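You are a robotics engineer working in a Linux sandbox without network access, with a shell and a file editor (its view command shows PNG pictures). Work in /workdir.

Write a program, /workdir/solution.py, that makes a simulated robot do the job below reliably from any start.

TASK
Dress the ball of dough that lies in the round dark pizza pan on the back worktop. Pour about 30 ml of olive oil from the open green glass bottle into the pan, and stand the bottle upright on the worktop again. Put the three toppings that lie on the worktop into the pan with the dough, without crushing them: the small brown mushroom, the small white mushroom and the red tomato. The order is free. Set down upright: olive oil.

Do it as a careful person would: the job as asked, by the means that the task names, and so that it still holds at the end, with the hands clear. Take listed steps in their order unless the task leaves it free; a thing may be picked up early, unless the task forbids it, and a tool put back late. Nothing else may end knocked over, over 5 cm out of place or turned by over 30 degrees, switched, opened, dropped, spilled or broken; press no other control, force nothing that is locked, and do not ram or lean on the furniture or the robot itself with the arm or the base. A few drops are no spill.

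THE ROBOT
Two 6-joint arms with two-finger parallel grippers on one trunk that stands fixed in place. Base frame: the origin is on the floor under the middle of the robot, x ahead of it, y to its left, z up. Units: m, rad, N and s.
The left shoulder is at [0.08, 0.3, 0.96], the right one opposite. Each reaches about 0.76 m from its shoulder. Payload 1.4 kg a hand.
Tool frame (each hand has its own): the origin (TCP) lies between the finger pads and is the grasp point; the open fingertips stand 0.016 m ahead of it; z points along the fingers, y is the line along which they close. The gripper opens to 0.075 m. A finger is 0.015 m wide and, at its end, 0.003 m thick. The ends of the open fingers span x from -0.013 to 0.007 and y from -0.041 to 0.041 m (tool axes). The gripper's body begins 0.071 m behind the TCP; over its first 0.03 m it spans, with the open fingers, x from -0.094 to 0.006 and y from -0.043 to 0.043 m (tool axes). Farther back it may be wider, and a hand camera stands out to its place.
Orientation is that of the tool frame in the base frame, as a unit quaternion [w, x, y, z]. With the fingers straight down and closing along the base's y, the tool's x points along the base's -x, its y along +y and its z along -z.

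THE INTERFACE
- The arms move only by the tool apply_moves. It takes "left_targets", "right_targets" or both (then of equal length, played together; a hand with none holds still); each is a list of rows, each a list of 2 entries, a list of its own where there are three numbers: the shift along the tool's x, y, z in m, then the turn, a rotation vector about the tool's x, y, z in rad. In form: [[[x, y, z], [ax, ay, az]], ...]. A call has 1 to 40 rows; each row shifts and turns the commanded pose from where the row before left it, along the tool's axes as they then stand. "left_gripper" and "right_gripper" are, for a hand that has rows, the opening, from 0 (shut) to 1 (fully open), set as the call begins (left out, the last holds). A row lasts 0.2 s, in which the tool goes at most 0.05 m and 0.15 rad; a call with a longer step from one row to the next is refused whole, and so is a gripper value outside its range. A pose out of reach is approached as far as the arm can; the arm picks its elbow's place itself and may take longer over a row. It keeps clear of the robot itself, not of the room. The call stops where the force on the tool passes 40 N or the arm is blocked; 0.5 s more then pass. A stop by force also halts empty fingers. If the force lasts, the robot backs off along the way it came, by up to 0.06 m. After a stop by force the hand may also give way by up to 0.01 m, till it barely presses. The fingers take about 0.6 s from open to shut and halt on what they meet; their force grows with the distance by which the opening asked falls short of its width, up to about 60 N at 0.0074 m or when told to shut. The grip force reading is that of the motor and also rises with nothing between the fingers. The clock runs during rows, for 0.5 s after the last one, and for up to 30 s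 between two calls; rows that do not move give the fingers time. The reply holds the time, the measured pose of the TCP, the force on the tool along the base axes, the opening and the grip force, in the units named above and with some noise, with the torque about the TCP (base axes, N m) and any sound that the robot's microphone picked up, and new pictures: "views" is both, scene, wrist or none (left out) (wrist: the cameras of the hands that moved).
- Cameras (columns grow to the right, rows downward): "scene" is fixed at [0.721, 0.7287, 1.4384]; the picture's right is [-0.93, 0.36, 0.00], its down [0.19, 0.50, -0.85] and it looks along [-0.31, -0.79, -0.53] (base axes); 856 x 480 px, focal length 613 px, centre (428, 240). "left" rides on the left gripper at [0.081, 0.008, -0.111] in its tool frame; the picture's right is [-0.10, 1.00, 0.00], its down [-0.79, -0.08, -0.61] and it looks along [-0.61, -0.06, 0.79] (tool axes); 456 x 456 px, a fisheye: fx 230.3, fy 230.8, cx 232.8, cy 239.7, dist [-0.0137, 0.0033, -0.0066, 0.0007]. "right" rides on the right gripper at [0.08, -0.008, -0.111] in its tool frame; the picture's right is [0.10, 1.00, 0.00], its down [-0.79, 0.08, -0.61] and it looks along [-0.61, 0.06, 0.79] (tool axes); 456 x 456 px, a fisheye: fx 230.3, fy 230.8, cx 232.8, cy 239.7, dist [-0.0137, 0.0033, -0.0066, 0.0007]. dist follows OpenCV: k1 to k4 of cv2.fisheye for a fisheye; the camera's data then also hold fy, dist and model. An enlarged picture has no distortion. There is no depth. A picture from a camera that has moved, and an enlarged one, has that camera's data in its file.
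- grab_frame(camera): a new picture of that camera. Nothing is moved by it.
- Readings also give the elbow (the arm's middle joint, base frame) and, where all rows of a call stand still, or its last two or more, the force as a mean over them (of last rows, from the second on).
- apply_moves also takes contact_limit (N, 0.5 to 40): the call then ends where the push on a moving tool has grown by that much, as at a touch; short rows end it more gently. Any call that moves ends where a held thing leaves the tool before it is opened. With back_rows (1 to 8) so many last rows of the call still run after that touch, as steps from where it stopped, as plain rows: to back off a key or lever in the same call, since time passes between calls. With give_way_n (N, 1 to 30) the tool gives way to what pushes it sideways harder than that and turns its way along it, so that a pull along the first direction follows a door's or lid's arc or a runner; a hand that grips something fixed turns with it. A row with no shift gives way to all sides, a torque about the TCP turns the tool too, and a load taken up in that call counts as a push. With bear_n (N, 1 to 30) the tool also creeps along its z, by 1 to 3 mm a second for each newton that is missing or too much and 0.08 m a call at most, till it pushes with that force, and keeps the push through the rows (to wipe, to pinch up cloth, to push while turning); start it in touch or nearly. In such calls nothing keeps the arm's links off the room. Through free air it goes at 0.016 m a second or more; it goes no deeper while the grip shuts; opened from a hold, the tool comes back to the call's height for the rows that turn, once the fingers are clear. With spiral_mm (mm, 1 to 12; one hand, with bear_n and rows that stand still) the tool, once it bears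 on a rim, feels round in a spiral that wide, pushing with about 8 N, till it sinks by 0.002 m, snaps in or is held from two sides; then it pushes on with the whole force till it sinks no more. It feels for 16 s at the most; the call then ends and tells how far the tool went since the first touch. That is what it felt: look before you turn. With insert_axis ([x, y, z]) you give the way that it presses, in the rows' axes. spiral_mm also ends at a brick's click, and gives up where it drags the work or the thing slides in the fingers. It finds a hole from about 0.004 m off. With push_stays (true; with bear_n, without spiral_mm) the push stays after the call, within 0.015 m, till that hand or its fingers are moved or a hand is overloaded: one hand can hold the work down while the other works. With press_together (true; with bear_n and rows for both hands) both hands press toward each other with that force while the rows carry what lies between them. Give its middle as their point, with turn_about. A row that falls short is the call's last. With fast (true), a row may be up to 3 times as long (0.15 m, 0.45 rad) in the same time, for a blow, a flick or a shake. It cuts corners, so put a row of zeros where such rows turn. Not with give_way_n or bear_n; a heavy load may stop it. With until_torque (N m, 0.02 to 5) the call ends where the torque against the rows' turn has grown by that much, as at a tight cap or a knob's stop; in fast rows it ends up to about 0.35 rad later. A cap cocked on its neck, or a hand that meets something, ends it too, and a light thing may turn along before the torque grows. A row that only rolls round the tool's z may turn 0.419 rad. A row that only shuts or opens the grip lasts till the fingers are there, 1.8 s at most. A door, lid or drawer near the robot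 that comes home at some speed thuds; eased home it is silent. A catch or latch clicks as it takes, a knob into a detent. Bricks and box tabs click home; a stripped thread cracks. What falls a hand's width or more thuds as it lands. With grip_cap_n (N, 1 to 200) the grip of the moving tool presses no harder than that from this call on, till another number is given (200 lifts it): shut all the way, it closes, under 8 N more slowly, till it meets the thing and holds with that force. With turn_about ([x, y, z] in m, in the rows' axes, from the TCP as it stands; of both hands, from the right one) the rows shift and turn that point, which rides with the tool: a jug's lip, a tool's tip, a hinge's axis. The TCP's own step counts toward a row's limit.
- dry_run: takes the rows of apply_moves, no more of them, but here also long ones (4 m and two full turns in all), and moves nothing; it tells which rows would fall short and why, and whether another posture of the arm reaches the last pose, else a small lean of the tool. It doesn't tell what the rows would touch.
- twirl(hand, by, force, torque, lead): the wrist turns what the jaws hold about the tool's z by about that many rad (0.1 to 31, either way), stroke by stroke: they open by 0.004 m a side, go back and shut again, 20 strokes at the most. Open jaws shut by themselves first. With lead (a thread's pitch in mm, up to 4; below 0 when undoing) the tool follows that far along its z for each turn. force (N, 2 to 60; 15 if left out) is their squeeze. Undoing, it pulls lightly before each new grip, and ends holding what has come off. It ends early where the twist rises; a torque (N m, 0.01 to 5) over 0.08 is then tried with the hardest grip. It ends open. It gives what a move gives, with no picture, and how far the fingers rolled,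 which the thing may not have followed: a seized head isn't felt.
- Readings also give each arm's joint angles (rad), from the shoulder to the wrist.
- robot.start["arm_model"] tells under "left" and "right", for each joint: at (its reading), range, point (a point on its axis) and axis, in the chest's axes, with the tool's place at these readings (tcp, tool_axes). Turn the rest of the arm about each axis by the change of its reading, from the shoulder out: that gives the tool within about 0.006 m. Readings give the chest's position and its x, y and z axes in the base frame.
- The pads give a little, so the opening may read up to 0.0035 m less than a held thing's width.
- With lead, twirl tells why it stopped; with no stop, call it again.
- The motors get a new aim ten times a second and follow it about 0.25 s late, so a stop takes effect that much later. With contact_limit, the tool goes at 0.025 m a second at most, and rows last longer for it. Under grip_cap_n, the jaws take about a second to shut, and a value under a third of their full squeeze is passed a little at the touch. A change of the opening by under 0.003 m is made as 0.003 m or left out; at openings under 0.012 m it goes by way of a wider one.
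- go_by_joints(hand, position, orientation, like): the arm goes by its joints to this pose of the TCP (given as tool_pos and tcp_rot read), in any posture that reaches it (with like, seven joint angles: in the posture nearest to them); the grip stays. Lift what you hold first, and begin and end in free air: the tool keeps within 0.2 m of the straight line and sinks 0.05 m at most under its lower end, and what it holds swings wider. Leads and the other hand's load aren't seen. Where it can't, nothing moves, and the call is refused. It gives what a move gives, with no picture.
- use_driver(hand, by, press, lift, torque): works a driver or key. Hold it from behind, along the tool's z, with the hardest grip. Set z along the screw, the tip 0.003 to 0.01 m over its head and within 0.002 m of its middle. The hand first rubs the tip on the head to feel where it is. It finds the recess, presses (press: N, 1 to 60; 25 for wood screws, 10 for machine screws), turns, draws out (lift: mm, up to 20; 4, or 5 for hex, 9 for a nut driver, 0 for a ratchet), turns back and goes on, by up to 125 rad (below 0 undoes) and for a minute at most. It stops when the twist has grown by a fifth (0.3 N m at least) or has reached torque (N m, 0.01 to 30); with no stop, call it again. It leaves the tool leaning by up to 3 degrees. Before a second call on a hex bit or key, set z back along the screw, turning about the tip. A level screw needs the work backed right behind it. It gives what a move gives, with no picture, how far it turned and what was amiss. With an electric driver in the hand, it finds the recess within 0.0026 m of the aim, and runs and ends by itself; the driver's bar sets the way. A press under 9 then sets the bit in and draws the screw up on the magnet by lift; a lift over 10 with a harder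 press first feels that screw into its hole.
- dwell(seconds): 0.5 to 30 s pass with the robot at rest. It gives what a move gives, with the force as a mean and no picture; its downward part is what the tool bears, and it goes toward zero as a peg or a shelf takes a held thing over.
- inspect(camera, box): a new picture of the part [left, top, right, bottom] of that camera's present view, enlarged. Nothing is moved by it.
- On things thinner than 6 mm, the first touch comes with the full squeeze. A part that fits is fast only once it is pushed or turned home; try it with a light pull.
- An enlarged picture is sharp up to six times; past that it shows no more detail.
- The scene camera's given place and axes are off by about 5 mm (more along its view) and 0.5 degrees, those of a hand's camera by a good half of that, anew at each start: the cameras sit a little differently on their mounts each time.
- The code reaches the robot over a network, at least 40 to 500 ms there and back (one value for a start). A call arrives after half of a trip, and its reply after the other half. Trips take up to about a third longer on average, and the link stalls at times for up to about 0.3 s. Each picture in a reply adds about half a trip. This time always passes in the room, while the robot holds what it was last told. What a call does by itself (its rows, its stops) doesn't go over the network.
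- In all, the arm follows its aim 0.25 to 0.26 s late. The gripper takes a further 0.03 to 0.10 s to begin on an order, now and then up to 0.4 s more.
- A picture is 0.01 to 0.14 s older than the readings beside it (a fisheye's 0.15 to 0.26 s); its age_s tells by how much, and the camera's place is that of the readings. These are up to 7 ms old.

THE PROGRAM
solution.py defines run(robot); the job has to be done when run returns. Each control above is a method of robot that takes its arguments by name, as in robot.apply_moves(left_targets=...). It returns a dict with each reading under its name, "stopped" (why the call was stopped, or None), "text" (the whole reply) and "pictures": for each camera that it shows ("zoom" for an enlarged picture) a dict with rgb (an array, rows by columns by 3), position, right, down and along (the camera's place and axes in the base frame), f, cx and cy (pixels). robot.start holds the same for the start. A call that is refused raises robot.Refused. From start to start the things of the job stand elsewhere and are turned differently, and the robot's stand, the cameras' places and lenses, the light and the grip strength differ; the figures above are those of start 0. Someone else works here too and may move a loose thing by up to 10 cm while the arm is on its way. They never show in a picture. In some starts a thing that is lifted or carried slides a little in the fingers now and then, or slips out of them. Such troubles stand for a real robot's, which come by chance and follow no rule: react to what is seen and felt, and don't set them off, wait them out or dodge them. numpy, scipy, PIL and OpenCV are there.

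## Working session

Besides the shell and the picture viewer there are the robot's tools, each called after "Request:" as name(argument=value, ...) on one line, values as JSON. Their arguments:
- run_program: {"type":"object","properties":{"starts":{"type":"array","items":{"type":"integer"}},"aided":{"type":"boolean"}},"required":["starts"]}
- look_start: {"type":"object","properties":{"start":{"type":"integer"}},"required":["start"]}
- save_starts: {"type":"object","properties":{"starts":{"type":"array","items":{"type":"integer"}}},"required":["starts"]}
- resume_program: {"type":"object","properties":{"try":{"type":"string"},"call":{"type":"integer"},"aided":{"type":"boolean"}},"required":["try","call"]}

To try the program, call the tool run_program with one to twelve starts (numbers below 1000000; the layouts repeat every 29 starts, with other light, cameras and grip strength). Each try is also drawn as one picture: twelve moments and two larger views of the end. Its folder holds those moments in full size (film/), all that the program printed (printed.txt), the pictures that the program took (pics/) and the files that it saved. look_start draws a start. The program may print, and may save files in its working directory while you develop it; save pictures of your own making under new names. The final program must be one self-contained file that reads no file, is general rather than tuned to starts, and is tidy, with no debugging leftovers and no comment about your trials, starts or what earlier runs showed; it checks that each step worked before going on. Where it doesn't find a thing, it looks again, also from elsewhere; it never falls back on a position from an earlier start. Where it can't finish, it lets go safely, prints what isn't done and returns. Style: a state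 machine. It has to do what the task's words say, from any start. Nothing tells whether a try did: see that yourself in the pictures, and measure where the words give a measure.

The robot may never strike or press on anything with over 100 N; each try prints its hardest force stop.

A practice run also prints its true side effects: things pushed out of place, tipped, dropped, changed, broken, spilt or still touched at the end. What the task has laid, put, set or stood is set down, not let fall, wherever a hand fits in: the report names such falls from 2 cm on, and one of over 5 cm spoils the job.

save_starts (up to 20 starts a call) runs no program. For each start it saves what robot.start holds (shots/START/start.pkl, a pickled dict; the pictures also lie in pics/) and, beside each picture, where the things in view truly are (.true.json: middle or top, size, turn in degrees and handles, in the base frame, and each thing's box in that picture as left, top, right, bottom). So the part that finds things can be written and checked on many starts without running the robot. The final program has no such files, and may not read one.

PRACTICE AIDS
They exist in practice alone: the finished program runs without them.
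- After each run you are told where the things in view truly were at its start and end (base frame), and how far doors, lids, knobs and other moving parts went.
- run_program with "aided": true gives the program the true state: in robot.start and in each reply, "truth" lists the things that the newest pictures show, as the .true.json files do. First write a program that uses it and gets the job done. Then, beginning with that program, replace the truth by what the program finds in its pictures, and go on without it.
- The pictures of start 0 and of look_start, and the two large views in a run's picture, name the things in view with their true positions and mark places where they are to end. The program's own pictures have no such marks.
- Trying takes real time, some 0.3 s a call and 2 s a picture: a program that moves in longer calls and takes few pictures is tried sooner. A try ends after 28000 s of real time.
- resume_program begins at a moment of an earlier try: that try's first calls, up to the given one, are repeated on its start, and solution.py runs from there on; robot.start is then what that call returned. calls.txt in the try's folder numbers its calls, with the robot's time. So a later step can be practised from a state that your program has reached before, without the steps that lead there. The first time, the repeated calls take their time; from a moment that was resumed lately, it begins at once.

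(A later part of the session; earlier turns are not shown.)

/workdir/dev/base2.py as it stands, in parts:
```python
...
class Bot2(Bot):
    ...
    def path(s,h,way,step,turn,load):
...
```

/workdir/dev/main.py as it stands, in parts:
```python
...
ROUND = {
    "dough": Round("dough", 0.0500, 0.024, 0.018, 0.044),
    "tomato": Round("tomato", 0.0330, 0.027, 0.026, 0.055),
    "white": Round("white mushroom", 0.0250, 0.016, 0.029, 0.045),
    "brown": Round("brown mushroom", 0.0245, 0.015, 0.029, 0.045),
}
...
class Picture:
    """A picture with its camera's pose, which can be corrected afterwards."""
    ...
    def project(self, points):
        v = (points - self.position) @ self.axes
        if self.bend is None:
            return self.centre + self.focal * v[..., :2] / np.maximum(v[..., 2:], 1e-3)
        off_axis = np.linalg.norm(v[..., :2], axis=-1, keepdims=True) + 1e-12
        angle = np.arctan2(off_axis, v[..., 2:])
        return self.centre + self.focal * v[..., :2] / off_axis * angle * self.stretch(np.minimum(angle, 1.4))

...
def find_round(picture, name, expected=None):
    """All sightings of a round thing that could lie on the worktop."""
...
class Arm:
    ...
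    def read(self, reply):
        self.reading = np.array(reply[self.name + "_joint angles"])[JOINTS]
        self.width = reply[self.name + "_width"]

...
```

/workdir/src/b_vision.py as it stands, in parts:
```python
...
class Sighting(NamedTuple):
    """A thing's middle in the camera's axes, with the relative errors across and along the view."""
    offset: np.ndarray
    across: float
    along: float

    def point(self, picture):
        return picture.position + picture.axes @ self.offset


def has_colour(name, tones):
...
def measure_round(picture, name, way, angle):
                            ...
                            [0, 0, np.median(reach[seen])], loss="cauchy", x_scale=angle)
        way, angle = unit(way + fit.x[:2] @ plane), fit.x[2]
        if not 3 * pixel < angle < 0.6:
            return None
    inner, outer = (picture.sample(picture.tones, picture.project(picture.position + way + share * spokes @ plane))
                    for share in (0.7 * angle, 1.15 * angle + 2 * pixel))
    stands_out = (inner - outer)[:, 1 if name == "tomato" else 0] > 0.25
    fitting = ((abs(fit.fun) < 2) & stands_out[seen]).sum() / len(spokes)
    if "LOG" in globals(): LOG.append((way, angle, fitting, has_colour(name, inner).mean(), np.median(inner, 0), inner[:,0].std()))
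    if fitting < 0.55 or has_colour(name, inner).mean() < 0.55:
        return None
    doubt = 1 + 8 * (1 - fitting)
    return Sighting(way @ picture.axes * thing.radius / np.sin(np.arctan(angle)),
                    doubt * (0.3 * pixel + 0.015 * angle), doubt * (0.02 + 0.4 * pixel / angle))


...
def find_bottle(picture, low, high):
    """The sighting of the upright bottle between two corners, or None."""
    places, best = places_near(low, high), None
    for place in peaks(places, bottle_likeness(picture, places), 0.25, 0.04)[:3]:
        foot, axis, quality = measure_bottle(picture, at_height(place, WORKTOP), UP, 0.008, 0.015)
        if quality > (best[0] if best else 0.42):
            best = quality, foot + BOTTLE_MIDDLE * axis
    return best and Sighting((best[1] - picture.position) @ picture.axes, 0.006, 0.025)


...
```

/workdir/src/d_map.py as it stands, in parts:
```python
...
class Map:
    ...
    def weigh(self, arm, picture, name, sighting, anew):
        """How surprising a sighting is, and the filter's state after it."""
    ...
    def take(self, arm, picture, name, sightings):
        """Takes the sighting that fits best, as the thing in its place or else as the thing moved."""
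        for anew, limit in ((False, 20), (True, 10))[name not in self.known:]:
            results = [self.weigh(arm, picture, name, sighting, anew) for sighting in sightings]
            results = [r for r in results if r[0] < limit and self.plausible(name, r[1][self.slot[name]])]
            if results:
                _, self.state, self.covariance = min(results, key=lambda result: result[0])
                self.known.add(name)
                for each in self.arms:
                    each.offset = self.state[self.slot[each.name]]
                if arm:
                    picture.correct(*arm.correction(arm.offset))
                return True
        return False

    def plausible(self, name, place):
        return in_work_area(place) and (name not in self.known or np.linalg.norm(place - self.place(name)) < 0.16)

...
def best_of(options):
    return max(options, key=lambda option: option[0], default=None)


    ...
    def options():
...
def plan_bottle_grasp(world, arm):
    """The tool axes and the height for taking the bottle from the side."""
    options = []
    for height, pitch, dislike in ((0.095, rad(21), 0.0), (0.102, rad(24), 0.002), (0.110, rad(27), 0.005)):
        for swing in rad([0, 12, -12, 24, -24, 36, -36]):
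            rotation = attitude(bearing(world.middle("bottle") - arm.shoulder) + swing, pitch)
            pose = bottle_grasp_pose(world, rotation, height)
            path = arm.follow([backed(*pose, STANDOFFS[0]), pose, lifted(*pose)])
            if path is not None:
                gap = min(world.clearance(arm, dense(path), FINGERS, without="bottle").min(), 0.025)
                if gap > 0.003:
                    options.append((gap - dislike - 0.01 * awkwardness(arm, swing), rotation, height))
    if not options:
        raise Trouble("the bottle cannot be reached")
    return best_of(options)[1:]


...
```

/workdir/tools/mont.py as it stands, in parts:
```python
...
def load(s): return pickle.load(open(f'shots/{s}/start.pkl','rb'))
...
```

```bash
cd /workdir; cat src/e_job.py; cat dev/hook.py; cat tools/build.sh; cat dev/t11.py
```

```text
# ------------------------------------------------------------------ the robot

STILL = [[0.0, 0.0, 0.0], [0.0, 0.0, 0.0]]


class Body:
    """Moves the arms and takes pictures."""

    def __init__(self, robot):
        self.robot = robot
        self.arms = Arm("left", robot.start), Arm("right", robot.start)
        self.world = Map(self.arms)
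        self.time = 0.0

    def note(self, reply):
        self.time = reply["time_s"]
        for arm in self.arms:
            arm.read(reply)

    def play(self, arm, rows, **options):
        for first in range(0, len(rows), 40):
            try:
                reply = self.robot.apply_moves(**{arm.name + "_targets": rows[first:first + 40]}, **options)
            except self.robot.Refused as refusal:
                arm.restart()
                raise Trouble(f"a move was refused: {refusal}")
            self.note(reply)
            if reply["stopped"] or "out of reach" in reply["text"]:
                arm.restart()
                raise Trouble(reply["stopped"] or f"the {arm.name} hand fell short")

    def move(self, arm, path, speed=1.0, load=None, trim=None, rest=1):
        load, trim = arm.load if load is None else load, arm.trim if trim is None else trim
        self.play(arm, arm.rows(path, speed, load, trim) + [STILL] * rest)

    def straight(self, arm, pose, **options):
        """Moves the tool to a pose near by in a straight line."""
        start = arm.pose(arm.q)[0]
        path = arm.follow([((start + pose[0]) / 2, pose[1]), pose], arm.q)
        if path is None:
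            raise Trouble(f"the {arm.name} hand cannot get there")
        self.move(arm, path, **options)

    def travel(self, arm, goal, **options):
        self.move(arm, plan_route(self.world, arm, goal), trim=np.zeros(6), **options)

    def travel_to(self, arm, pose, **options):
        goal = arm.solve(*pose)
        if goal is None:
            raise Trouble(f"the {arm.name} hand cannot get there")
        self.travel(arm, goal, **options)

    def settle(self, arm, tolerance, tries=3):
        """Makes up for what the soft joints fall short by."""
        for _ in range(tries):
            (p0, r0), (p1, r1) = arm.pose(), arm.pose(arm.q)
            if max(np.linalg.norm(p1 - p0), 0.1 * np.linalg.norm(turn_vector(r0.T @ r1))) < tolerance:
                return
            self.move(arm, [arm.q], trim=arm.trim + np.clip(0.8 * (arm.aim - arm.reading), -0.03, 0.03))

    def fingers(self, arm, width, force=200, rest=3):
        self.play(arm, [STILL] * rest, grip_cap_n=force, **{arm.name + "_gripper": float(min(width / OPENING, 1))})

    def wait(self, seconds):
        self.note(self.robot.dwell(seconds=seconds))

    def picture(self, arm):
        picture = Picture(self.robot.grab_frame(camera=arm.name)["pictures"][arm.name])
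        picture.correct(*arm.correction(arm.offset))
        return picture

    def look(self, arm):
        """A new picture, with which the map is updated, and the round things that it shows."""
        picture = self.picture(arm)
        return picture, self.world.absorb(arm, picture)

    def enlarged(self, arm, box):
        picture = Picture(self.robot.inspect(camera=arm.name, box=box)["pictures"]["zoom"])
        picture.correct(*arm.correction(arm.offset))
        return picture


# ------------------------------------------------------------------ the state machine

class Job:
    """Each state is a method that does one step, checks it and returns the next state."""
    TRIES = 6

    def __init__(self, robot):
        self.body = Body(robot)
        self.world = self.body.world
        self.pourer, self.watcher = self.body.arms
        self.arm = self.target = None
        self.tries = dict.fromkeys(["bottle", *TOPPINGS], 0)
        self.troubles = 0
        self.oil, self.oil_done, self.bottle_stands = 0.0, False, True
        self.checked = False

    def run(self):
        state = self.raise_hands
        while state:
            try:
                state = state()
            except Trouble as trouble:
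                print(f"{state.__name__}: {trouble}")
                self.troubles += 1
                state = self.recover if self.troubles < 20 else None
        self.report()

    # ---- looking and choosing

    def raise_hands(self):
        for arm in self.body.arms:
            self.body.move(arm, arm.rise(arm.q, max(1.12 - arm.pose()[0][2], 0.01)) + [arm.home], speed=0.8)
        return self.survey

    def survey(self):
        """Finds everything afresh from the home postures, and from elsewhere what is missing then."""
        body, world = self.body, self.world
        self.go_home()
        pictures = {arm: body.look(arm) for arm in body.arms}
        seen = set().union(*(names for _, names in pictures.values()))
        for arm, (picture, _) in pictures.items():
            picture.correct(*arm.correction(arm.offset))
            if "dough" in seen and world.absorb_pan(picture):
                seen.add("pan")
            if "bottle" not in seen and world.absorb_bottle(arm, picture):
                seen.add("bottle")
        world.posts = find_brown_posts([picture for picture, _ in pictures.values()])
        self.seen = seen
        return self.choose

    def go_home(self):
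        for arm in self.body.arms:
            if abs(arm.q - arm.home).max() > 0.15:
                self.body.travel(arm, arm.home + arm.offset, rest=2)

    def undone(self):
        toppings = [name for name in TOPPINGS if not (name in self.world.known and self.world.in_pan(self.world.place(name)))]
        return ["bottle"] * (not self.oil_done) + toppings

    def choose(self):
        for name in self.undone():
            if self.tries[name] < self.TRIES and name in self.world.known and self.world.pan is not None:
                self.target, self.checked = name, False
                self.tries[name] += 1
                return self.watch_pan if name == "bottle" else self.take_topping
        if self.checked:
            return None
        self.checked = True
        return self.survey

    def approach(self, arm, grasp_pose, find):
        """Brings the open hand to the target in stages, looking at each; False if the target has been moved."""
        body, world = self.body, self.world
        planned = world.place(self.target)
        body.travel_to(arm, backed(*grasp_pose(), STANDOFFS[0]), rest=2)
        for standoff in STANDOFFS[1:] + (None,):
            if not find():
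                raise Trouble(f"the {self.target} is not where it was")
            if np.linalg.norm(world.place(self.target) - planned) > 0.025:
                return False
            if standoff is not None:
                body.straight(arm, backed(*grasp_pose(), standoff), speed=0.5, rest=2)
                body.settle(arm, 0.003)
        if np.linalg.norm(grasp_pose()[0] - arm.pose()[0]) > 0.004:
            body.straight(arm, grasp_pose(), speed=0.5)
            body.settle(arm, 0.003)
        return True

    def withdraw(self, arm, distance):
        """Draws the open hand back along its fingers, as far as it can up to distance."""
        pose = arm.pose(arm.q)
        for way in np.arange(distance, 0.02, -0.015):
            path = arm.follow([backed(*pose, way / 2), backed(*pose, way)], arm.q)
            if path is not None:
                return self.body.move(arm, path, speed=0.5, rest=2)

    # ---- the oil

    def watch_pan(self):
        """Brings the free hand's camera to where it sees the oil land."""
        body, world, arm = self.body, self.world, self.watcher
        self.spot = plan_pour_spot(world, self.pourer)
        views = [(-arm.side * rad(yaw), rad(elevation), distance) for elevation in (52, 46, 40)
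                 for distance in (0.38, 0.33) for yaw in (50, 62, 38)]
        body.travel(arm, plan_view(world, arm, at_height(self.spot, PAN_FLOOR), views), rest=2)
        return self.carry_bottle if self.pourer.holds else self.take_bottle

    def take_bottle(self):
        body, world, arm = self.body, self.world, self.pourer
        self.arm = arm
        rotation, height = plan_bottle_grasp(world, arm)

        def find():
            picture, _ = body.look(arm)
            return world.absorb_bottle(arm, picture) or self.close_to_bottle(arm)

        if not self.approach(arm, lambda: bottle_grasp_pose(world, rotation, height), find):
            self.withdraw(arm, 0.05)
            return self.choose
        body.fingers(arm, 0, rest=5)
        if not 0.054 < arm.width < 0.066:
            raise Trouble("the fingers did not close on the bottle")
        position, rotation = arm.pose()
        self.stand, self.stand_yaw = at_height(world.place("bottle"), WORKTOP), bearing(rotation[:, 2])
        self.stand_trim = arm.trim
        self.hold_bottle((self.stand - position) @ rotation * [1, 0, 1], UP @ rotation)
        self.first_foot = self.foot
        body.straight(arm, (position + 0.012 * UP, rotation), speed=0.25, load=BOTTLE_WEIGHT)
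        body.straight(arm, lifted(position, rotation, 0.07), speed=0.3, rest=2)
        self.check_bottle()
        return self.carry_bottle

    def close_to_bottle(self, arm):
        return np.linalg.norm(arm.pose()[0][:2] - self.world.place("bottle")) < 0.06

    def hold_bottle(self, foot, axis):
        """Notes how the bottle sits in the tool frame."""
        arm, self.foot, self.axis = self.pourer, foot, axis
        heights = np.array([0.018, 0.05, 0.08, 0.11, 0.135, 0.165, 0.187])
        balls = np.c_[foot + heights[:, None] * axis, np.interp(heights, *BOTTLE.T) + 0.002]
        arm.holds, arm.grip, arm.mass_at = "bottle", gripping(arm.width, balls), foot + BOTTLE_MASS_HEIGHT * axis

    def check_bottle(self):
        """Makes sure that the bottle is still held, and follows it if it has slid."""
        arm = self.pourer
        if arm.width < 0.054:
            raise Trouble("the bottle has slipped")
        position, rotation = arm.pose()
        foot, axis, quality = measure_bottle(self.body.picture(arm), position + rotation @ self.foot,
                                             rotation @ self.axis, 0.008, 0.05, up_to=0.085)
        foot, axis = (foot - position) @ rotation, axis @ rotation
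        self.measured = foot, axis, quality
        if quality > 0.35 and np.linalg.norm(foot - self.foot) > 0.006:
            self.hold_bottle(foot, axis)

    def carry_bottle(self):
        body, world, arm = self.body, self.world, self.pourer
        picture, seen = body.look(self.watcher)
        if "dough" not in seen or not world.absorb_pan(picture):
            raise Trouble("the pan is not in sight")
        if np.linalg.norm(plan_pour_spot(world, arm) - self.spot) > 0.02:
            return self.watch_pan
        self.spot = plan_pour_spot(world, arm)
        around = at_height(self.spot, PAN_FLOOR) + 0.115 * heading(np.linspace(0, 2 * np.pi, 16))
        pixels = np.clip(picture.project(around), 0, picture.size - 1)
        self.box = [int(n) for n in (*pixels.min(0), *pixels.max(0))]
        self.tilts, first = plan_pour(world, arm, self.spot, self.foot, self.axis)
        body.travel(arm, self.tilts[0], speed=0.5)
        body.settle(arm, 0.008)
        self.check_bottle()
        self.tilts, first = plan_pour(world, arm, self.spot, self.foot, self.axis)
        body.move(arm, self.tilts[:first + 1], speed=0.6)
        body.settle(arm, 0.008)
        self.step = first
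        return self.start_flow

    def oil_in_pan(self):
        self.last_view = self.body.enlarged(self.watcher, self.box)
        return self.oil + self.puddle.volume(self.last_view)

    def start_flow(self):
        """Tips the bottle in small steps until the first oil lies in the pan."""
        body, arm = self.body, self.pourer
        views = [body.enlarged(self.watcher, self.box)]
        while self.step + 1 < len(self.tilts):
            self.puddle = Puddle(self.world.pan, self.spot, views[max(len(views) - 2, 0)])
            self.step += 1
            body.move(arm, [self.tilts[self.step]], rest=2)
            if self.oil_in_pan() > self.oil + 0.2:
                return self.dose
            views.append(self.last_view)
        self.oil_done = True
        raise Trouble("no oil came")

    def roll(self, angle, rest):
        arm = self.pourer
        q = arm.q - arm.side * angle * np.eye(6)[5]
        if abs(q[5] - arm.offset[5]) > arm.limits[1, 5]:
            raise Trouble("the bottle cannot be tipped any farther")
        self.body.move(arm, [q], rest=rest)

    def dose(self):
        """Keeps a thin stream going, stops short, lets the puddle spread, and tops it up if need be."""
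        body = self.body
        volume = self.oil_in_pan()
        for _ in range(5):
            rate, goal = 1.0, volume + 0.8 * (OIL_WANTED - volume)
            while volume + 1.5 * rate < goal:
                wanted = np.clip((goal - volume) / 6, 0.7, 2.0)
                before, began = volume, body.time
                self.roll(rad(np.clip(0.25 * (wanted - rate), -0.6, 0.35)), rest=3)
                volume = self.oil_in_pan()
                rate = max(volume - before, 0) / (body.time - began)
            self.roll(rad(-7), rest=1)
            body.wait(8)
            volume = self.oil_in_pan()
            if volume > OIL_WANTED - 2:
                break
            self.roll(rad(7), rest=3)
        self.oil, self.oil_done = volume, True
        return self.stand_bottle

    def stand_bottle(self):
        """Rights the bottle over the pan, carries it back and sets it down where it stood."""
        body, arm = self.body, self.pourer
        if self.step is not None:
            body.move(arm, self.tilts[:self.step][:-4][::-1], speed=0.6, rest=2)
            self.step = None
        self.check_bottle()

        def standing(height):
            rotation = attitude(self.stand_yaw, np.arctan2(-self.axis[2], -self.axis[0]))
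            return self.stand + height * UP - rotation @ self.foot, rotation

        body.travel_to(arm, lifted(*standing(0.0), 0.06), speed=0.5)
        body.settle(arm, 0.006)
        self.check_bottle()
        body.straight(arm, standing(0.015), speed=0.4)
        body.settle(arm, 0.004)
        body.straight(arm, standing(-0.002), speed=0.2, load=0.0, trim=self.stand_trim, rest=2)
        return self.release_bottle

    def release_bottle(self):
        body, world, arm = self.body, self.world, self.pourer
        body.fingers(arm, 0.066)
        body.fingers(arm, OPENING)
        arm.holds, arm.grip = None, FINGERS
        world.put("bottle", self.stand, 0.01)
        self.withdraw(arm, STANDOFFS[0])
        self.bottle_stands = world.absorb_bottle(arm, body.look(arm)[0])
        self.go_home()
        return self.choose

    # ---- the toppings

    def take_topping(self):
        body, world, name = self.body, self.world, self.target
        arm, rotation = plan_topping_grasp(world, name)
        self.arm, thing = arm, ROUND[name]
        self.clear_way_for(arm)
        if not self.approach(arm, lambda: (world.middle(name), rotation), lambda: name in body.look(arm)[1]):
            self.withdraw(arm, 0.05)
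            return self.choose
        body.fingers(arm, 0, force=SOFT_GRIP, rest=7)
        if not thing.radius < arm.width < 0.071:
            raise Trouble(f"the fingers did not close on the {thing.label}")
        position, rotation = arm.pose()
        self.pitch = np.arcsin(-rotation[2, 2])
        self.hold_topping((world.middle(name) - position) @ rotation * [1, 0, 1])
        body.straight(arm, lifted(position, rotation), speed=0.4, rest=2)
        self.check_topping()
        return self.place_topping

    def clear_way_for(self, arm):
        other = self.body.arms[arm is self.body.arms[0]]
        if abs(other.q - other.home).max() > 0.15:
            self.body.travel(other, other.home + other.offset)

    def hold_topping(self, held):
        arm, self.held = self.arm, held
        arm.holds, arm.grip = self.target, gripping(arm.width, np.r_[held, ROUND[self.target].radius])

    def check_topping(self):
        """Makes sure that the topping is still held, follows it if it has slid, and returns the picture."""
        arm, thing = self.arm, ROUND[self.target]
        if arm.width < thing.radius:
            raise Trouble(f"the {thing.label} has slipped")
        picture, seen = self.body.look(arm)
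        position, rotation = arm.pose()
        view = position + rotation @ self.held - picture.position
        sighting = measure_round(picture, self.target, unit(view), thing.radius / np.linalg.norm(view))
        self.measured = sighting and (sighting.point(picture) - position) @ rotation
        if sighting is not None and np.linalg.norm(self.measured - self.held) > 0.005:
            self.hold_topping(self.measured * [1, 0, 1])
        return picture, seen

    def place_topping(self):
        body, world, arm, name = self.body, self.world, self.arm, self.target
        spots = [(plan_spot(world, arm, name, self.pitch + change, self.held), change) for change in rad([0, -7, 7, -14, 14])]
        spot = best_of([(spot[0] - 0.04 * abs(change), spot[1]) for spot, change in spots if spot and spot[0] > -0.005])
        if spot is None:
            raise Trouble("there is no room in the pan")
        position, rotation = spot[1]
        from_pan, dough = position + rotation @ self.held - at_height(world.pan, 0.0), world.place("dough")
        body.travel_to(arm, lifted(position, rotation), speed=0.6, rest=2)
        picture, seen = self.check_topping()
        shift = at_height(world.place("dough") - dough, 0.0)
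        if np.linalg.norm(shift) > 0.02:
            world.absorb_pan(picture)
            return self.place_topping
        middle = at_height(world.pan, 0.0) + from_pan + shift
        body.straight(arm, (middle + 0.014 * UP - rotation @ self.held, rotation), speed=0.4, rest=2)
        body.settle(arm, 0.003)
        self.check_topping()
        body.straight(arm, (middle - rotation @ self.held, rotation), speed=0.3)
        body.settle(arm, 0.003, tries=2)
        body.fingers(arm, arm.width + 0.014, force=SOFT_GRIP, rest=4)
        arm.holds, arm.grip = None, gripping(arm.width)
        world.put(name, middle, 0.01)
        self.withdraw(arm, 0.08)
        body.fingers(arm, OPENING, rest=1)
        arm.grip = FINGERS
        body.look(arm)
        return self.choose

    # ---- when something has gone wrong

    def recover(self):
        body, arm = self.body, self.arm
        if arm is None:
            return self.survey
        if arm.holds == "bottle" and arm.width > 0.054:
            return self.stand_bottle
        if arm.holds:
            self.world.put(arm.holds, arm.pose()[0], 0.03)
        arm.holds, arm.grip, arm.load = None, FINGERS, 0.0
        body.fingers(arm, OPENING)
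        self.withdraw(arm, STANDOFFS[0])
        self.arm = None
        return self.survey

    def report(self):
        missing = self.undone()
        print("Not done: " + ", ".join(missing) if missing else f"Done, with about {self.oil:.0f} ml of oil.")


def run(robot):
    Job(robot).run()


# ================= development hook (not part of the final program)
import pickle, time as _time, traceback
np.set_printoptions(precision=4, suppress=True, linewidth=200)
def _truth(r):
    T={}
    for t in r.get('truth',[]):
        n=t['name']
        if n=='mushroom': n='mush'+str(sum(k.startswith('mush') for k in T))
        n={'dough ball':'dough','olive oil bottle':'bottle','pizza pan':'pan','pepper mill':'mill'}.get(n,n)
        if 'centre' in t and (n in('dough','bottle','pan','mill','tomato') or n.startswith('mush')): T[n]=t
    return T
class _Rec:
    def __init__(s,robot):
        s.r=robot;s.start=robot.start;s.Refused=robot.Refused;s.log=[('start',{},robot.start,{})];s.job=None;s.state=''
    def __getattr__(s,name):
        def f(**kw):
            r=getattr(s.r,name)(**kw);j=s.job
            note=dict(state=s.state,target=j.target,x=j.world.state.copy(),known=set(j.world.known),pan=j.world.pan,
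                      arms={a.name:(a.aim,a.trim,a.commanded,a.load,a.holds) for a in j.body.arms},measured=getattr(j,'measured',None),held=getattr(j,'held',None),foot=getattr(j,'foot',None),axis=getattr(j,'axis',None),spot=getattr(j,'spot',None))
            s.log.append((name,kw,r,note));return r
        return f
def _dev(robot):
    rec=_Rec(robot);job=Job(rec);rec.job=job
    for n in ('raise_hands survey choose watch_pan take_bottle carry_bottle start_flow dose stand_bottle release_bottle take_topping place_topping recover').split():
        if not hasattr(job,n): continue
        def wrap(fn,n=n):
            def g():
                rec.state=n;return fn()
            g.__name__=n;return g
        setattr(job,n,wrap(getattr(job,n)))
    return rec,job
def run(robot):
    rec,job=_dev(robot)
    if 'DEV' in globals(): DEV(rec,job)
    try: job.run()
    finally: pickle.dump(rec.log,open('log.pkl','wb'))
#!/bin/sh
# build.sh [extra dev files]: without arguments the clean program
cd /workdir; cat src/a_head.py src/b_vision.py src/c_arm.py src/d_map.py src/e_job.py > dev/main.py
cat dev/main.py "$@" > solution.py
import sys;sys.path.insert(0,'dev')
from main import *
import main,pickle,time
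from p1 import layout
for s in (10,16,26,25,4,18):
    L=pickle.load(open(f'runs/011_start{s}/log.pkl','rb'));T=layout(s)
    arms=Arm('left',L[0][2]),Arm('right',L[0][2]);w=Map(arms);r=L[1][2];t=time.time()
    for a in arms:a.read(r)
    pics=[Picture(r['pictures'][a.name]) for a in arms]
    seen=[w.absorb(a,p) for a,p in zip(arms,pics)];t1=time.time()-t
    for a,p in zip(arms,pics):p.correct(*a.correction(a.offset))
    pan=[measure_pan(p,w.place('dough')) for p in pics]
    B=[]
    for a,p in zip(arms,pics):
        pl=places_near(*WORK_AREA);sc=bottle_likeness(p,pl)
        for c in peaks(pl,sc,0.15,.04)[:3]:
            f,ax,q=measure_bottle(p,at_height(c,WORKTOP),UP,.008,.015);i=np.linalg.norm(pl-c,axis=-1).argmin()
            B.append(f"{a.name[0]}{np.round((f-np.r_[T['bottle'],WORKTOP])*1e3).astype(int)} {sc.ravel()[i]:.2f} {q:.2f}")
    print(s,[len(x) for x in seen],' '.join(f"{n[0]}{np.round((w.place(n)-T[n])*1e3).astype(int)}" for n in ROUND),'pan',[(np.round((m-w.place('dough'))*1e3).astype(int).tolist(),round(float(q),2)) for m,q in pan],'posts',[np.round((p-T['pan'])*1e3).astype(int).tolist() for p in find_brown_posts(pics)],f'{t1:.1f} {time.time()-t:.1f}')
    print('    ',' | '.join(B))
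```

```bash
cd /workdir; cat dev/t12.py; cat dev/p1.py; ls runs; cat dev/fit.py; cat dev/t4.py
```

```text
import sys;sys.path.insert(0,'dev')
from main import *
import main,pickle,time
from p1 import layout
main.LOG=[];P=[];out={n:([],[]) for n in ROUND};miss=[]
for s in (10,16,26,25,4,18):
    L=pickle.load(open(f'runs/011_start{s}/log.pkl','rb'))
    P+=[(s,i,k,d) for i,l in enumerate(L[1:]) for k,d in l[2]['pictures'].items()]
for s in range(40):
    P+=[(s,-1,k,d) for k,d in pickle.load(open(f'shots/{s}/start.pkl','rb'))['pictures'].items()]
for s,i,k,d in P:
    T=layout(s%29);p=Picture(d)
    for n,th in ROUND.items():
        main.LOG.clear();find_round(p,n);v=np.r_[T[n],.847]-p.position;dist=np.linalg.norm(v)
        for way,ang,fit,col,med,sd in main.LOG:
            r=th.radius/np.sin(np.arctan(ang));pt=p.position+way*r
            true=way@v/dist>np.cos(.22) and abs(np.log(r/dist))<.2
            if true or (abs(pt[2]-.847)<.02+.2*r and in_work_area(pt) and col>.4): out[n][0 if true else 1].append((fit,col,*med,sd,ang*p.focal[0],s,i,'slr'.index(k[0])))
for n in ROUND:
    a,b=map(np.array,out[n]);print(n,len(a),len(b))
    for q in (2,10,50,98): print('  true',q,np.percentile(a[:,:7],q,axis=0).round(2))
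    if len(b):
        for r in b[np.argsort(-b[:,0])[:6]]: print('  false',r.round(2))
import sys;sys.path.insert(0,'dev')
from main import *
import pickle,json,glob,time
np.set_printoptions(precision=3,suppress=True,linewidth=200)
def layout(s):
    T={}
    for f in glob.glob(f'shots/{s}/pics/*.true.json'):
        for t in json.load(open(f))['things']:
            n=t['name']
            if n=='mushroom': n='brown' if t['centre'][1]>0 else 'white'
            n={'dough ball':'dough','olive oil bottle':'bottle','pizza pan':'pan'}.get(n,n)
            if 'centre' in t:T[n]=np.array(t['centre'])[:2]
    return T
def sim(s,T,rng,verbose=True):
    st=pickle.load(open(f'shots/{s}/start.pkl','rb'));arms=Arm('left',st),Arm('right',st);w=Map(arms);L,R=arms
    for a in arms: a.offset=rng.normal(size=6)*rad([.7,1,1,3,2,2.5]);a.aim=a.reading=a.home
    for n in(*ROUND,'bottle'): w.put(n,T[n],.01)
    w.pan=T['pan'];w.posts=[T['pan0']+[.103,.241],T['pan0']+[.187,.39]];out=[]
    def go(a,q,tag):
        if q is None: raise Trouble(tag+' ik')
        try: p=plan_route(w,a,q)
        except Trouble: raise Trouble(tag+' route')
        g=w.clearance(a,dense([a.q]+p)).min();a.aim=a.reading=q-a.offset
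        if g<.008: out.append(f'[{tag} {len(p)} {g*1e3:.0f}]')
    try:
        spot=plan_pour_spot(w,L)
        views = [(rad(yaw), rad(e), d) for e in (52, 46, 40) for d in (0.38, 0.33) for yaw in (50, 62, 38)]
        go(R,plan_view(w,R,at_height(spot,PAN_FLOOR),views),'watch');out.append('W%.0f'%np.degrees(np.arcsin(-R.pose()[1][2,2])))
        rot,h=plan_bottle_grasp(w,L);pose=bottle_grasp_pose(w,rot,h)
        out.append(f'B h{h} sw{np.degrees(bearing(rot[:,2])-bearing(pose[0]-L.shoulder)):.0f}')
        go(L,L.solve(*backed(*pose,.09)),'preB')
        foot=(at_height(T['bottle'],WORKTOP)-pose[0])@rot;axis=UP@rot
        hs=np.array([0.018, 0.05, 0.08, 0.11, 0.135, 0.165, 0.187]);L.holds='bottle';L.grip=gripping(.06,np.c_[foot+hs[:,None]*axis,np.interp(hs,*BOTTLE.T)+.002])
        ql=L.solve(*lifted(*pose,.07));L.aim=ql-L.offset
        tilts,first=plan_pour(w,L,spot,foot,axis);out.append('P%.0f j6 %.0f tilt %.0f-%.0f'%(w.clearance(L,tilts).min()*1e3,np.degrees(tilts[-1][5]),*[np.degrees(np.arccos((L.pose(tilts[i])[1]@axis)[2])) for i in (first,-1)]))
        go(L,tilts[0],'carry');go(L,L.solve(*lifted(*pose,.06)),'back');L.holds=None;L.grip=FINGERS
        L.aim=L.solve(*backed(*pose,.09))-L.offset
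        go(L,L.home+L.offset,'homeL');go(R,R.home+R.offset,'homeR')
        for n in TOPPINGS:
            a,rot=plan_topping_grasp(w,n);m=w.middle(n);pitch=np.arcsin(-rot[2,2]);o=arms[a is L]
            go(o,o.home+o.offset,'clear')
            path=a.follow([backed(m,rot,.09),(m,rot),lifted(m,rot)]);g=w.clearance(a,dense(path),FINGERS,without=n).min()
            go(a,path[0],'pre'+n);a.aim=path[2]-a.offset;a.holds=n;a.grip=gripping(2*ROUND[n].radius,np.r_[0,0,0,ROUND[n].radius])
            spots=[(plan_spot(w,a,n,pitch+c,np.zeros(3)),c) for c in rad([0,-7,7,-14,14])]
            sp=best_of([(x[0]-.04*abs(c),x[1],c) for x,c in spots if x and x[0]>-.005])
            if sp is None: raise Trouble('no spot '+n)
            go(a,a.solve(*lifted(*sp[1])),'to'+n);a.holds=None;a.grip=FINGERS;w.put(n,sp[1][0],.01)
            a.aim=(lambda q:q if q is not None else a.solve(*backed(*sp[1],.05)))(a.solve(*backed(*sp[1],.08)))-a.offset
            out.append(f"| {n[0]}{a.name[0].upper()} p{np.degrees(pitch):.0f}{np.degrees(sp[2]):+.0f} sw{np.degrees(bearing(rot[:,2])-bearing(m-a.shoulder)):.0f} g{g*1e3:.0f} @{np.degrees(bearing(sp[1][0][:2]-w.pan)):.0f} s{sp[0]*1e3:.0f}")
        for a in arms: go(a,a.home+a.offset,'end')
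    except Trouble as e:
        out.append('FAIL '+str(e));print(s,' '.join(out));return False
    if verbose: print(s,' '.join(out))
    return True
if __name__=='__main__':
  for s in range(29):
    T=layout(s);T['pan0']=T['pan'];t=time.time();sim(s,T,np.random.default_rng(s))
  print(time.time()-t)
003_start0
004_start0
005_start0
006_start0
007_start0
008_start0
009_start0
010_start0
011_start10
011_start16
011_start18
011_start25
011_start26
011_start4
from vis import *
def unit(v): return v/np.linalg.norm(v,axis=-1,keepdims=True)
def sample(img,uv):
    uv=np.asarray(uv,np.float32);sh=uv.shape[:-1];uv=uv.reshape(-1,sh[-1],2)
    o=cv2.remap(img,uv[...,0],uv[...,1],cv2.INTER_LINEAR,borderMode=cv2.BORDER_REPLICATE)
    return o.reshape(sh+img.shape[2:])
def frame(cam,foot,axis):
    v=cam['position']-foot;e1=unit(v-axis*(v@axis));return e1,np.cross(axis,e1),v@e1,v@axis
def rect(cam,foot,axis,half=0.05,z0=-0.03,z1=0.22,res=0.00025):
    e1,e2,_,_=frame(cam,foot,axis)
    y,z=np.meshgrid(np.arange(-half,half,res),np.arange(z1,z0,-res))
    P=foot+y[...,None]*e2+z[...,None]*axis
    return sample(cam['rgb'],project(cam,P.reshape(-1,3)).reshape(*y.shape,2))
PROFILE=np.array([(0.001,0.0300),(0.004,0.0305),(0.131,0.0305),(0.164,0.013),(0.198,0.013)])
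def outline(cam,foot,axis,prof=None):
    """points on the silhouette and the outward normals of the surface there"""
    prof=PROFILE if prof is None else prof
    e1,e2,d,h=frame(cam,foot,axis)
    z=np.linspace(prof[0,0]+.003,prof[-1,0]-.003,36);r=np.interp(z,*prof.T);s=(np.interp(z+.001,*prof.T)-np.interp(z-.001,*prof.T))/.002
    c=(r+s*(h-z))/d;ok=np.ones(len(z),bool);a=np.arccos(np.clip(c,-.9,.9))
    z,r,s,a,ok=np.tile(z,2),np.tile(r,2),np.tile(s,2),np.r_[a,-a],np.tile(ok,2)
    ends=[]
    for (ze,re),sg,n in((prof[0],-1,13),(prof[-1],1,7)):
        ae=np.linspace(-1.1,1.1,n)+(0 if sg*(h-ze)<0 else np.pi)
        rad=np.cos(ae)[:,None]*e1+np.sin(ae)[:,None]*e2
        P=foot+ze*axis+re*rad;N=unit(np.cross(np.cross(axis,rad),P-cam['position']));N*=np.sign((N@axis)*sg)[:,None]
        ends.append((P,N))
    rad=np.cos(a)[:,None]*e1+np.sin(a)[:,None]*e2
    P=(foot+z[:,None]*axis+r[:,None]*rad)[ok];N=unit(rad-s[:,None]*axis)[ok]
    return np.vstack([P]+[e[0] for e in ends]),np.vstack([N]+[e[1] for e in ends])
def logs(cam):
    lg=np.log(cv2.GaussianBlur(cam['rgb'].astype(np.float32),(0,0),0.6)+10)
    return np.dstack([lg.mean(2),lg[...,0]-lg[...,1],lg[...,1]-lg[...,2]])
def edge_scores(img,uv,n,reach):
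    """strength of an edge with calm outside, along each normal, in half pixels"""
    t=np.arange(-reach-1,reach+4.1,0.5);tan=n[:,::-1]*[1,-1]
    prof=np.mean([sample(img,uv[:,None]+t[None,:,None]*n[:,None]+k*tan[:,None]) for k in(-2,-1,0,1,2)],0)
    g=np.linalg.norm(prof[:,4:]-prof[:,:-4],axis=2);g=g*g/(g*g+0.1**2)
    m=g.shape[1]-6
    return g[:,:m]-0.6*(g[:,5:5+m]+g[:,6:6+m])/2
def fit_edges(cam,shape,x0,sigma,seen=None,rounds=(1,0.35,0.12)):
    img=logs(cam);x0=np.array(x0,float);x=x0.copy();sigma=np.array(sigma,float);rng=np.random.default_rng(0)
    for wide in rounds:
        P,N=shape(x);uv=project(cam,P);n=unit(project(cam,P+1e-4*N)-uv)
        J=np.stack([((project(cam,shape(x+1e-2*s)[0])-uv)*n).sum(1)*100 for s in np.diag(sigma)],1)
        ok=np.ones(len(P),bool) if seen is None else seen(P,uv)
        uv,n,J=uv[ok],n[ok],J[ok]
        reach=int(3*wide*np.linalg.norm(J,axis=1).max())+3
        S=edge_scores(img,uv,n,reach).astype(np.float32);i=np.arange(len(S))
        mean=np.zeros(len(x));cov=np.eye(len(x))*wide**2;off=(x-x0)/sigma
        for it in range(7):
            spread=np.sqrt(np.einsum('ij,jk,ik->i',J,cov,J).mean())
            Sb=cv2.GaussianBlur(S,(2*int(spread)+3,1),max(0.3,spread*0.35))
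            d=rng.multivariate_normal(mean,cov,2500)
            k=np.clip(np.rint((d@J.T+reach)*2).astype(int),0,S.shape[1]-1)
            sc=Sb[i,k].mean(1)-0.004*((d+off)**2).sum(1)
            best=d[np.argsort(sc)[-40:]];mean=best.mean(0);cov=1.3*np.cov(best.T)+1e-6*np.eye(len(x))
        x=x+mean*sigma
    k=np.clip(np.rint((J@mean+reach)*2).astype(int),0,S.shape[1]-1)
    return x,S[i,k].mean()
def bottle_pose(x): return x[:3],unit(np.r_[x[3:5],1])
RIM_R,RIM_Z,FLOOR_Z=0.164,0.842,0.826
def rim(x,n=72):
    a=np.linspace(0,2*np.pi,n,endpoint=False);N=np.c_[np.cos(a),np.sin(a),0*a]@rv([-x[4],x[3],0]).T
    return x[:3]+RIM_R*N,N
def topview(cam,x,half=0.18,res=0.001,z=FLOOR_Z-RIM_Z):
    g=np.arange(-half,half,res);Y,X=np.meshgrid(-g,-g)
    P=x[:3]+np.c_[X.ravel(),Y.ravel(),np.full(X.size,z)]@rv([-x[4],x[3],0]).T
    return sample(cam['rgb'],project(cam,P).reshape(*X.shape,2))
UP=np.array([0,0,1.])
SHAPE={'tomato':(0.033,0.027,0.0255),'brown':(0.0245,0.015,0.029),'white':(0.025,0.016,0.029),'dough':(0.05,0.024,0.024)}
def ball(cam,name,seed):
    """direction and angular radius of a round thing, from its edge"""
    rgb=cam['rgb'].astype(np.float32);sig=cv2.GaussianBlur(rgb[...,0]-rgb[...,1] if name=='tomato' else rgb[...,0],(0,0),0.7)
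    a,c,_=SHAPE[name];way,ang=seed['way'],seed['ang']
    phi=np.linspace(0,2*np.pi,48,endpoint=False)
    for lo,hi in((0.6,1.5),(0.8,1.2)):
        e1=unit(np.cross(way,UP));e2=np.cross(way,e1);flat=np.sqrt(a*a*way[2]**2+c*c*(1-way[2]**2))/a
        step=0.5/cam['f'];r=np.arange(lo*ang-2*step,hi*ang+2*step,step)
        dirs=np.cos(phi)[:,None]*e1+flat*np.sin(phi)[:,None]*e2
        uv=project(cam,(cam['position']+way+r[None,:,None]*dirs[:,None]).reshape(-1,3)).reshape(48,-1,2)
        prof=sample(sig,uv);g=prof[:,:-2]-prof[:,2:];k=np.clip(g.argmax(1),2,g.shape[1]-3);i=np.arange(48)[:,None]
        w=np.maximum(g[i,k[:,None]+np.arange(-2,3)],1e-3)**2
        rho=r[k+1]+step*(w@np.arange(-2,3))/w.sum(1)
        e=uv[i[:,0],k+1];ok=(np.hypot(e[:,0]-cam['cx'],e[:,1]-cam['cy'])<243)&(e.min(1)>2)&(e.max(1)<453) if cam.get('model')=='fisheye' else (e.min(1)>2)&(e[:,0]<cam['rgb'].shape[1]-3)&(e[:,1]<cam['rgb'].shape[0]-3)
        if ok.sum()<24: return None
        pts=(rho[:,None]*np.c_[np.cos(phi),np.sin(phi)])[ok];tol=0.025*ang+0.3/cam['f']
        f=least_squares(lambda x:(np.linalg.norm(pts-x[:2],axis=1)-x[2])/tol,[0,0,np.median(rho[ok])],loss='cauchy',x_scale=ang)
        way=unit(way+f.x[0]*e1+flat*f.x[1]*e2);ang=f.x[2]
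    return dict(way=way,ang=np.arctan(ang),good=(abs(f.fun)<2).sum()/48)
import sys;sys.path.insert(0,'dev')
from fit import *
ims=[]
for run in ('008','009','010'):
    L=pickle.load(open(f'runs/{run}_start0/log.pkl','rb'))
    for j,l in enumerate(L):
        if l[0]=='inspect' and l[1]['camera']=='left' and L[j-1][0]=='apply_moves':
            cam=l[2]['pictures']['zoom'];bt=np.array(thing(L[j-1][2],'olive oil bottle')['centre'])
            t=time.time()
            x,sc=fit_edges(cam,lambda x:outline(cam,*bottle_pose(x)),[*bt[:2],0.808,0.07,0.01],[.007,.007,.007,.03,.03])
            print(run,j,x,bt,round(sc,2),round(time.time()-t,2))
            foot,ax=bottle_pose(x)
            im=rect(cam,foot,ax,half=0.036)[...,::-1];im=(255*(im/255.)**.6).astype(np.uint8)
            for z in range(0,210,10): y=int((0.22-z/1e3)/0.00025);im[y,:30:2]=(0,255,255);im[y,-30::2]=(0,255,255);cv2.putText(im,str(z),(0,y),0,.4,(0,255,255))
            for yy in (-30.5,30.5): im[::9,int((yy+36)*4)]=(0,255,255)
            ims.append(im)
cv2.imwrite('view/a.png',np.hstack(ims))
```

View /workdir/start0/pics/000_scene.png

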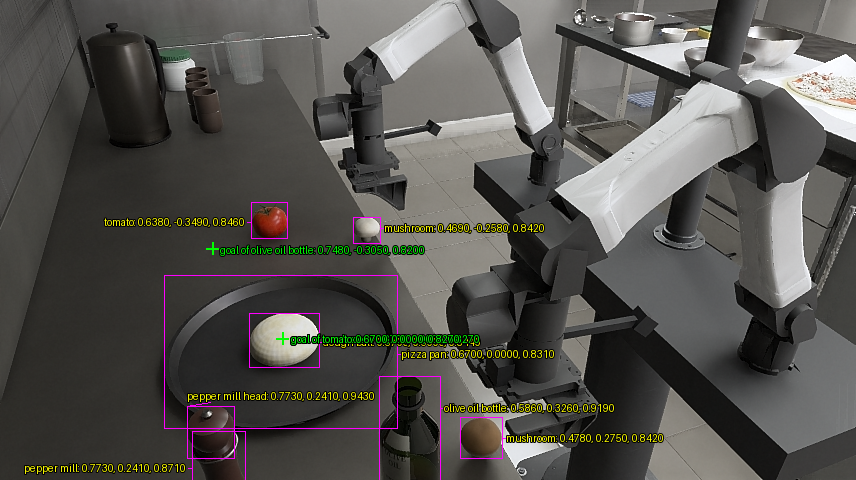

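```bash
cd /workdir; python - <<'E'
import re
p='src/b_vision.py';s=open(p).read()
s=s.replace('''    across: float
    along: float

    def point''','''    across: float
    along: float
    quality: float

    def point''')
s=s.replace('''    if "LOG" in globals(): LOG.append((way, angle, fitting, has_colour(name, inner).mean(), np.median(inner, 0), inner[:,0].std()))
''','')
s=s.replace("doubt * (0.02 + 0.4 * pixel / angle))","doubt * (0.02 + 0.4 * pixel / angle), fitting)")
s=s.replace("(best[0] if best else 0.42)","(best[0] if best else 0.52)").replace("0.006, 0.025)","0.006, 0.025, best[0] + 0.1)")
open(p,'w').write(s)
p='src/d_map.py';s=open(p).read()
s=s.replace('''            results = [self.weigh(arm, picture, name, sighting, anew) for sighting in sightings]
            results = [r for r in results if r[0] < limit and self.plausible(name, r[1][self.slot[name]])]
            if results:
                _, self.state, self.covariance = min(results, key=lambda result: result[0])
''','''            options = []
            for sighting in sightings:
                surprise, state, covariance = self.weigh(arm, picture, name, sighting, anew)
                if surprise < limit and sighting.quality > least and self.plausible(name, state[self.slot[name]]):
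                    options.append((30 * sighting.quality - surprise, state, covariance))
            if options:
                _, self.state, self.covariance = best_of(options)
''').replace("for anew, limit in ((False, 20), (True, 10))[name not in self.known:]:","for anew, limit, least in ((False, 20, 0.0), (True, 10, 0.68))[name not in self.known:]:")
open(p,'w').write(s)
p='src/e_job.py';s=open(p).read()
s=s.replace("        self.arm = self.target = None\n","        self.arm = self.target = self.step = None\n")
open(p,'w').write(s)
E
tools/build.sh dev/hook.py; python dev/t11.py
```

```text
10 [2, 4] d[-20 -12] t[-24  -1] w[-10   0] b[-9  0] pan [([4, 13], 0.61), ([-4, 0], 0.47)] posts [[80, 220], [120, 252], [152, 380]] 0.2 0.9
     l[-3 -8 -1] 1.53 0.72 | l[63 -7 -9] 1.30 0.43 | l[  6 -11  -8] 1.00 0.71 | r[-12  -9   1] 1.08 0.75 | r[48 78  1] 0.73 0.46 | r[ 0  7 -7] 0.61 0.78
16 [4, 4] d[-6 -4] t[-7 -2] w[-7  0] b[ 0 -4] pan [([0, 2], 0.64), ([-5, -15], 0.52)] posts [[86, 218], [126, 250], [174, 362], [230, 362]] 0.2 0.9
     l[ 3 -4  5] 1.25 0.80 | l[88 -9 -9] 1.15 0.40 | l[325  20  13] 1.07 0.30 | r[ 1 -6  0] 1.35 0.73 | r[ 63 120 -12] 1.24 0.50 | r[51 87  3] 0.92 0.50
26 [3, 3] d[-197 -198] t[  1 -10] w[ -1 -12] b[-20 -40] pan [([-71, 39], 0.22), ([35, 27], 0.13)] posts [[128, 254], [184, 374], [80, 238], [240, 374]] 0.2 0.8
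     l[65 -4  3] 1.02 0.32 | l[254 -59  -1] 0.83 0.32 | l[378 109  -1] 0.71 0.33 | r[ -8 -24  -9] 1.36 0.79 | r[16 47 -1] 0.77 0.55 | r[ -4 -13 -16] 0.67 0.82
25 [3, 4] d[-19  -8] t[-12  -2] w[-11   0] b[-20 -16] pan [([-7, -1], 0.45), ([0, -7], 0.53)] posts [[84, 220], [148, 348], [36, 252]] 0.2 0.8
     l[ 46 -16  -8] 1.44 0.46 | l[-16 -18  -4] 1.29 0.68 | l[ 95  -1 -12] 0.67 0.49 | r[-7  6 -6] 0.98 0.66 | r[51 97  2] 0.80 0.43 | r[  8  32 -19] 0.77 0.69
4 [4, 4] d[-3  3] t[2 7] w[1 7] b[-1  0] pan [([3, 0], 0.63), ([-2, -5], 0.51)] posts [[94, 226], [134, 258], [198, 378], [142, 362], [246, 394]] 0.2 0.8
     l[51 16  3] 1.13 0.43 | l[0 2 5] 1.12 0.72 | l[328 106   4] 0.79 0.27 | r[1 4 2] 1.35 0.73 | r[ 51 113   4] 1.21 0.48 | r[ 30  71 -16] 0.90 0.64
18 [4, 4] d[-3 -4] t[-3 -2] w[-2 -1] b[ 2 -4] pan [([2, 2], 0.59), ([1, -1], 0.58)] posts [[94, 220], [182, 364], [134, 252], [238, 364], [222, 412]] 0.2 0.8
     l[ 8 -5  2] 1.47 0.74 | l[ 67  -9 -21] 1.40 0.67 | l[22 -7 -6] 1.05 0.75 | r[81 99  4] 1.27 0.45 | r[8 0 4] 1.20 0.70 | r[ 59  68 -16] 0.97 0.64
```

```bash
cd /workdir; cat > dev/t13.py <<'E'
import sys;sys.path.insert(0,'dev')
from main import *
import pickle
np.set_printoptions(precision=3,suppress=True,linewidth=200)
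L=pickle.load(open(f'runs/011_start26/log.pkl','rb'));r=L[1][2];ims=[]
for h in('left','right'):
    p=Picture(r['pictures'][h]);im=p.rgb.astype(np.uint8)[...,::-1].copy()
    for n in ROUND:
        for s in find_round(p,n):
            pt=s.point(p);print(h,n,pt,round(s.quality,2));cv2.circle(im,tuple(p.project(pt).astype(int)),2,(0,255,0),-1)
    ims.append(im)
cv2.imwrite('view/a.png',cv2.resize(np.hstack(ims),None,fx=1.5,fy=1.5))
E
python dev/t13.py
```

```text
left dough [ 0.473 -0.799  0.574] 0.75
left tomato [ 0.5   -0.33   0.886] 0.94
left white [ 0.336 -0.264  0.88 ] 0.92
left white [0.768 0.105 0.548] 0.67
right dough [0.745 0.934 0.918] 0.73
right dough [ 0.515 -0.065  0.857] 1.0
right dough [0.742 0.927 0.918] 0.83
right tomato [ 0.506 -0.345  0.859] 0.98
right white [ 0.343 -0.272  0.852] 1.0
right brown [0.481 0.177 0.874] 0.83
```

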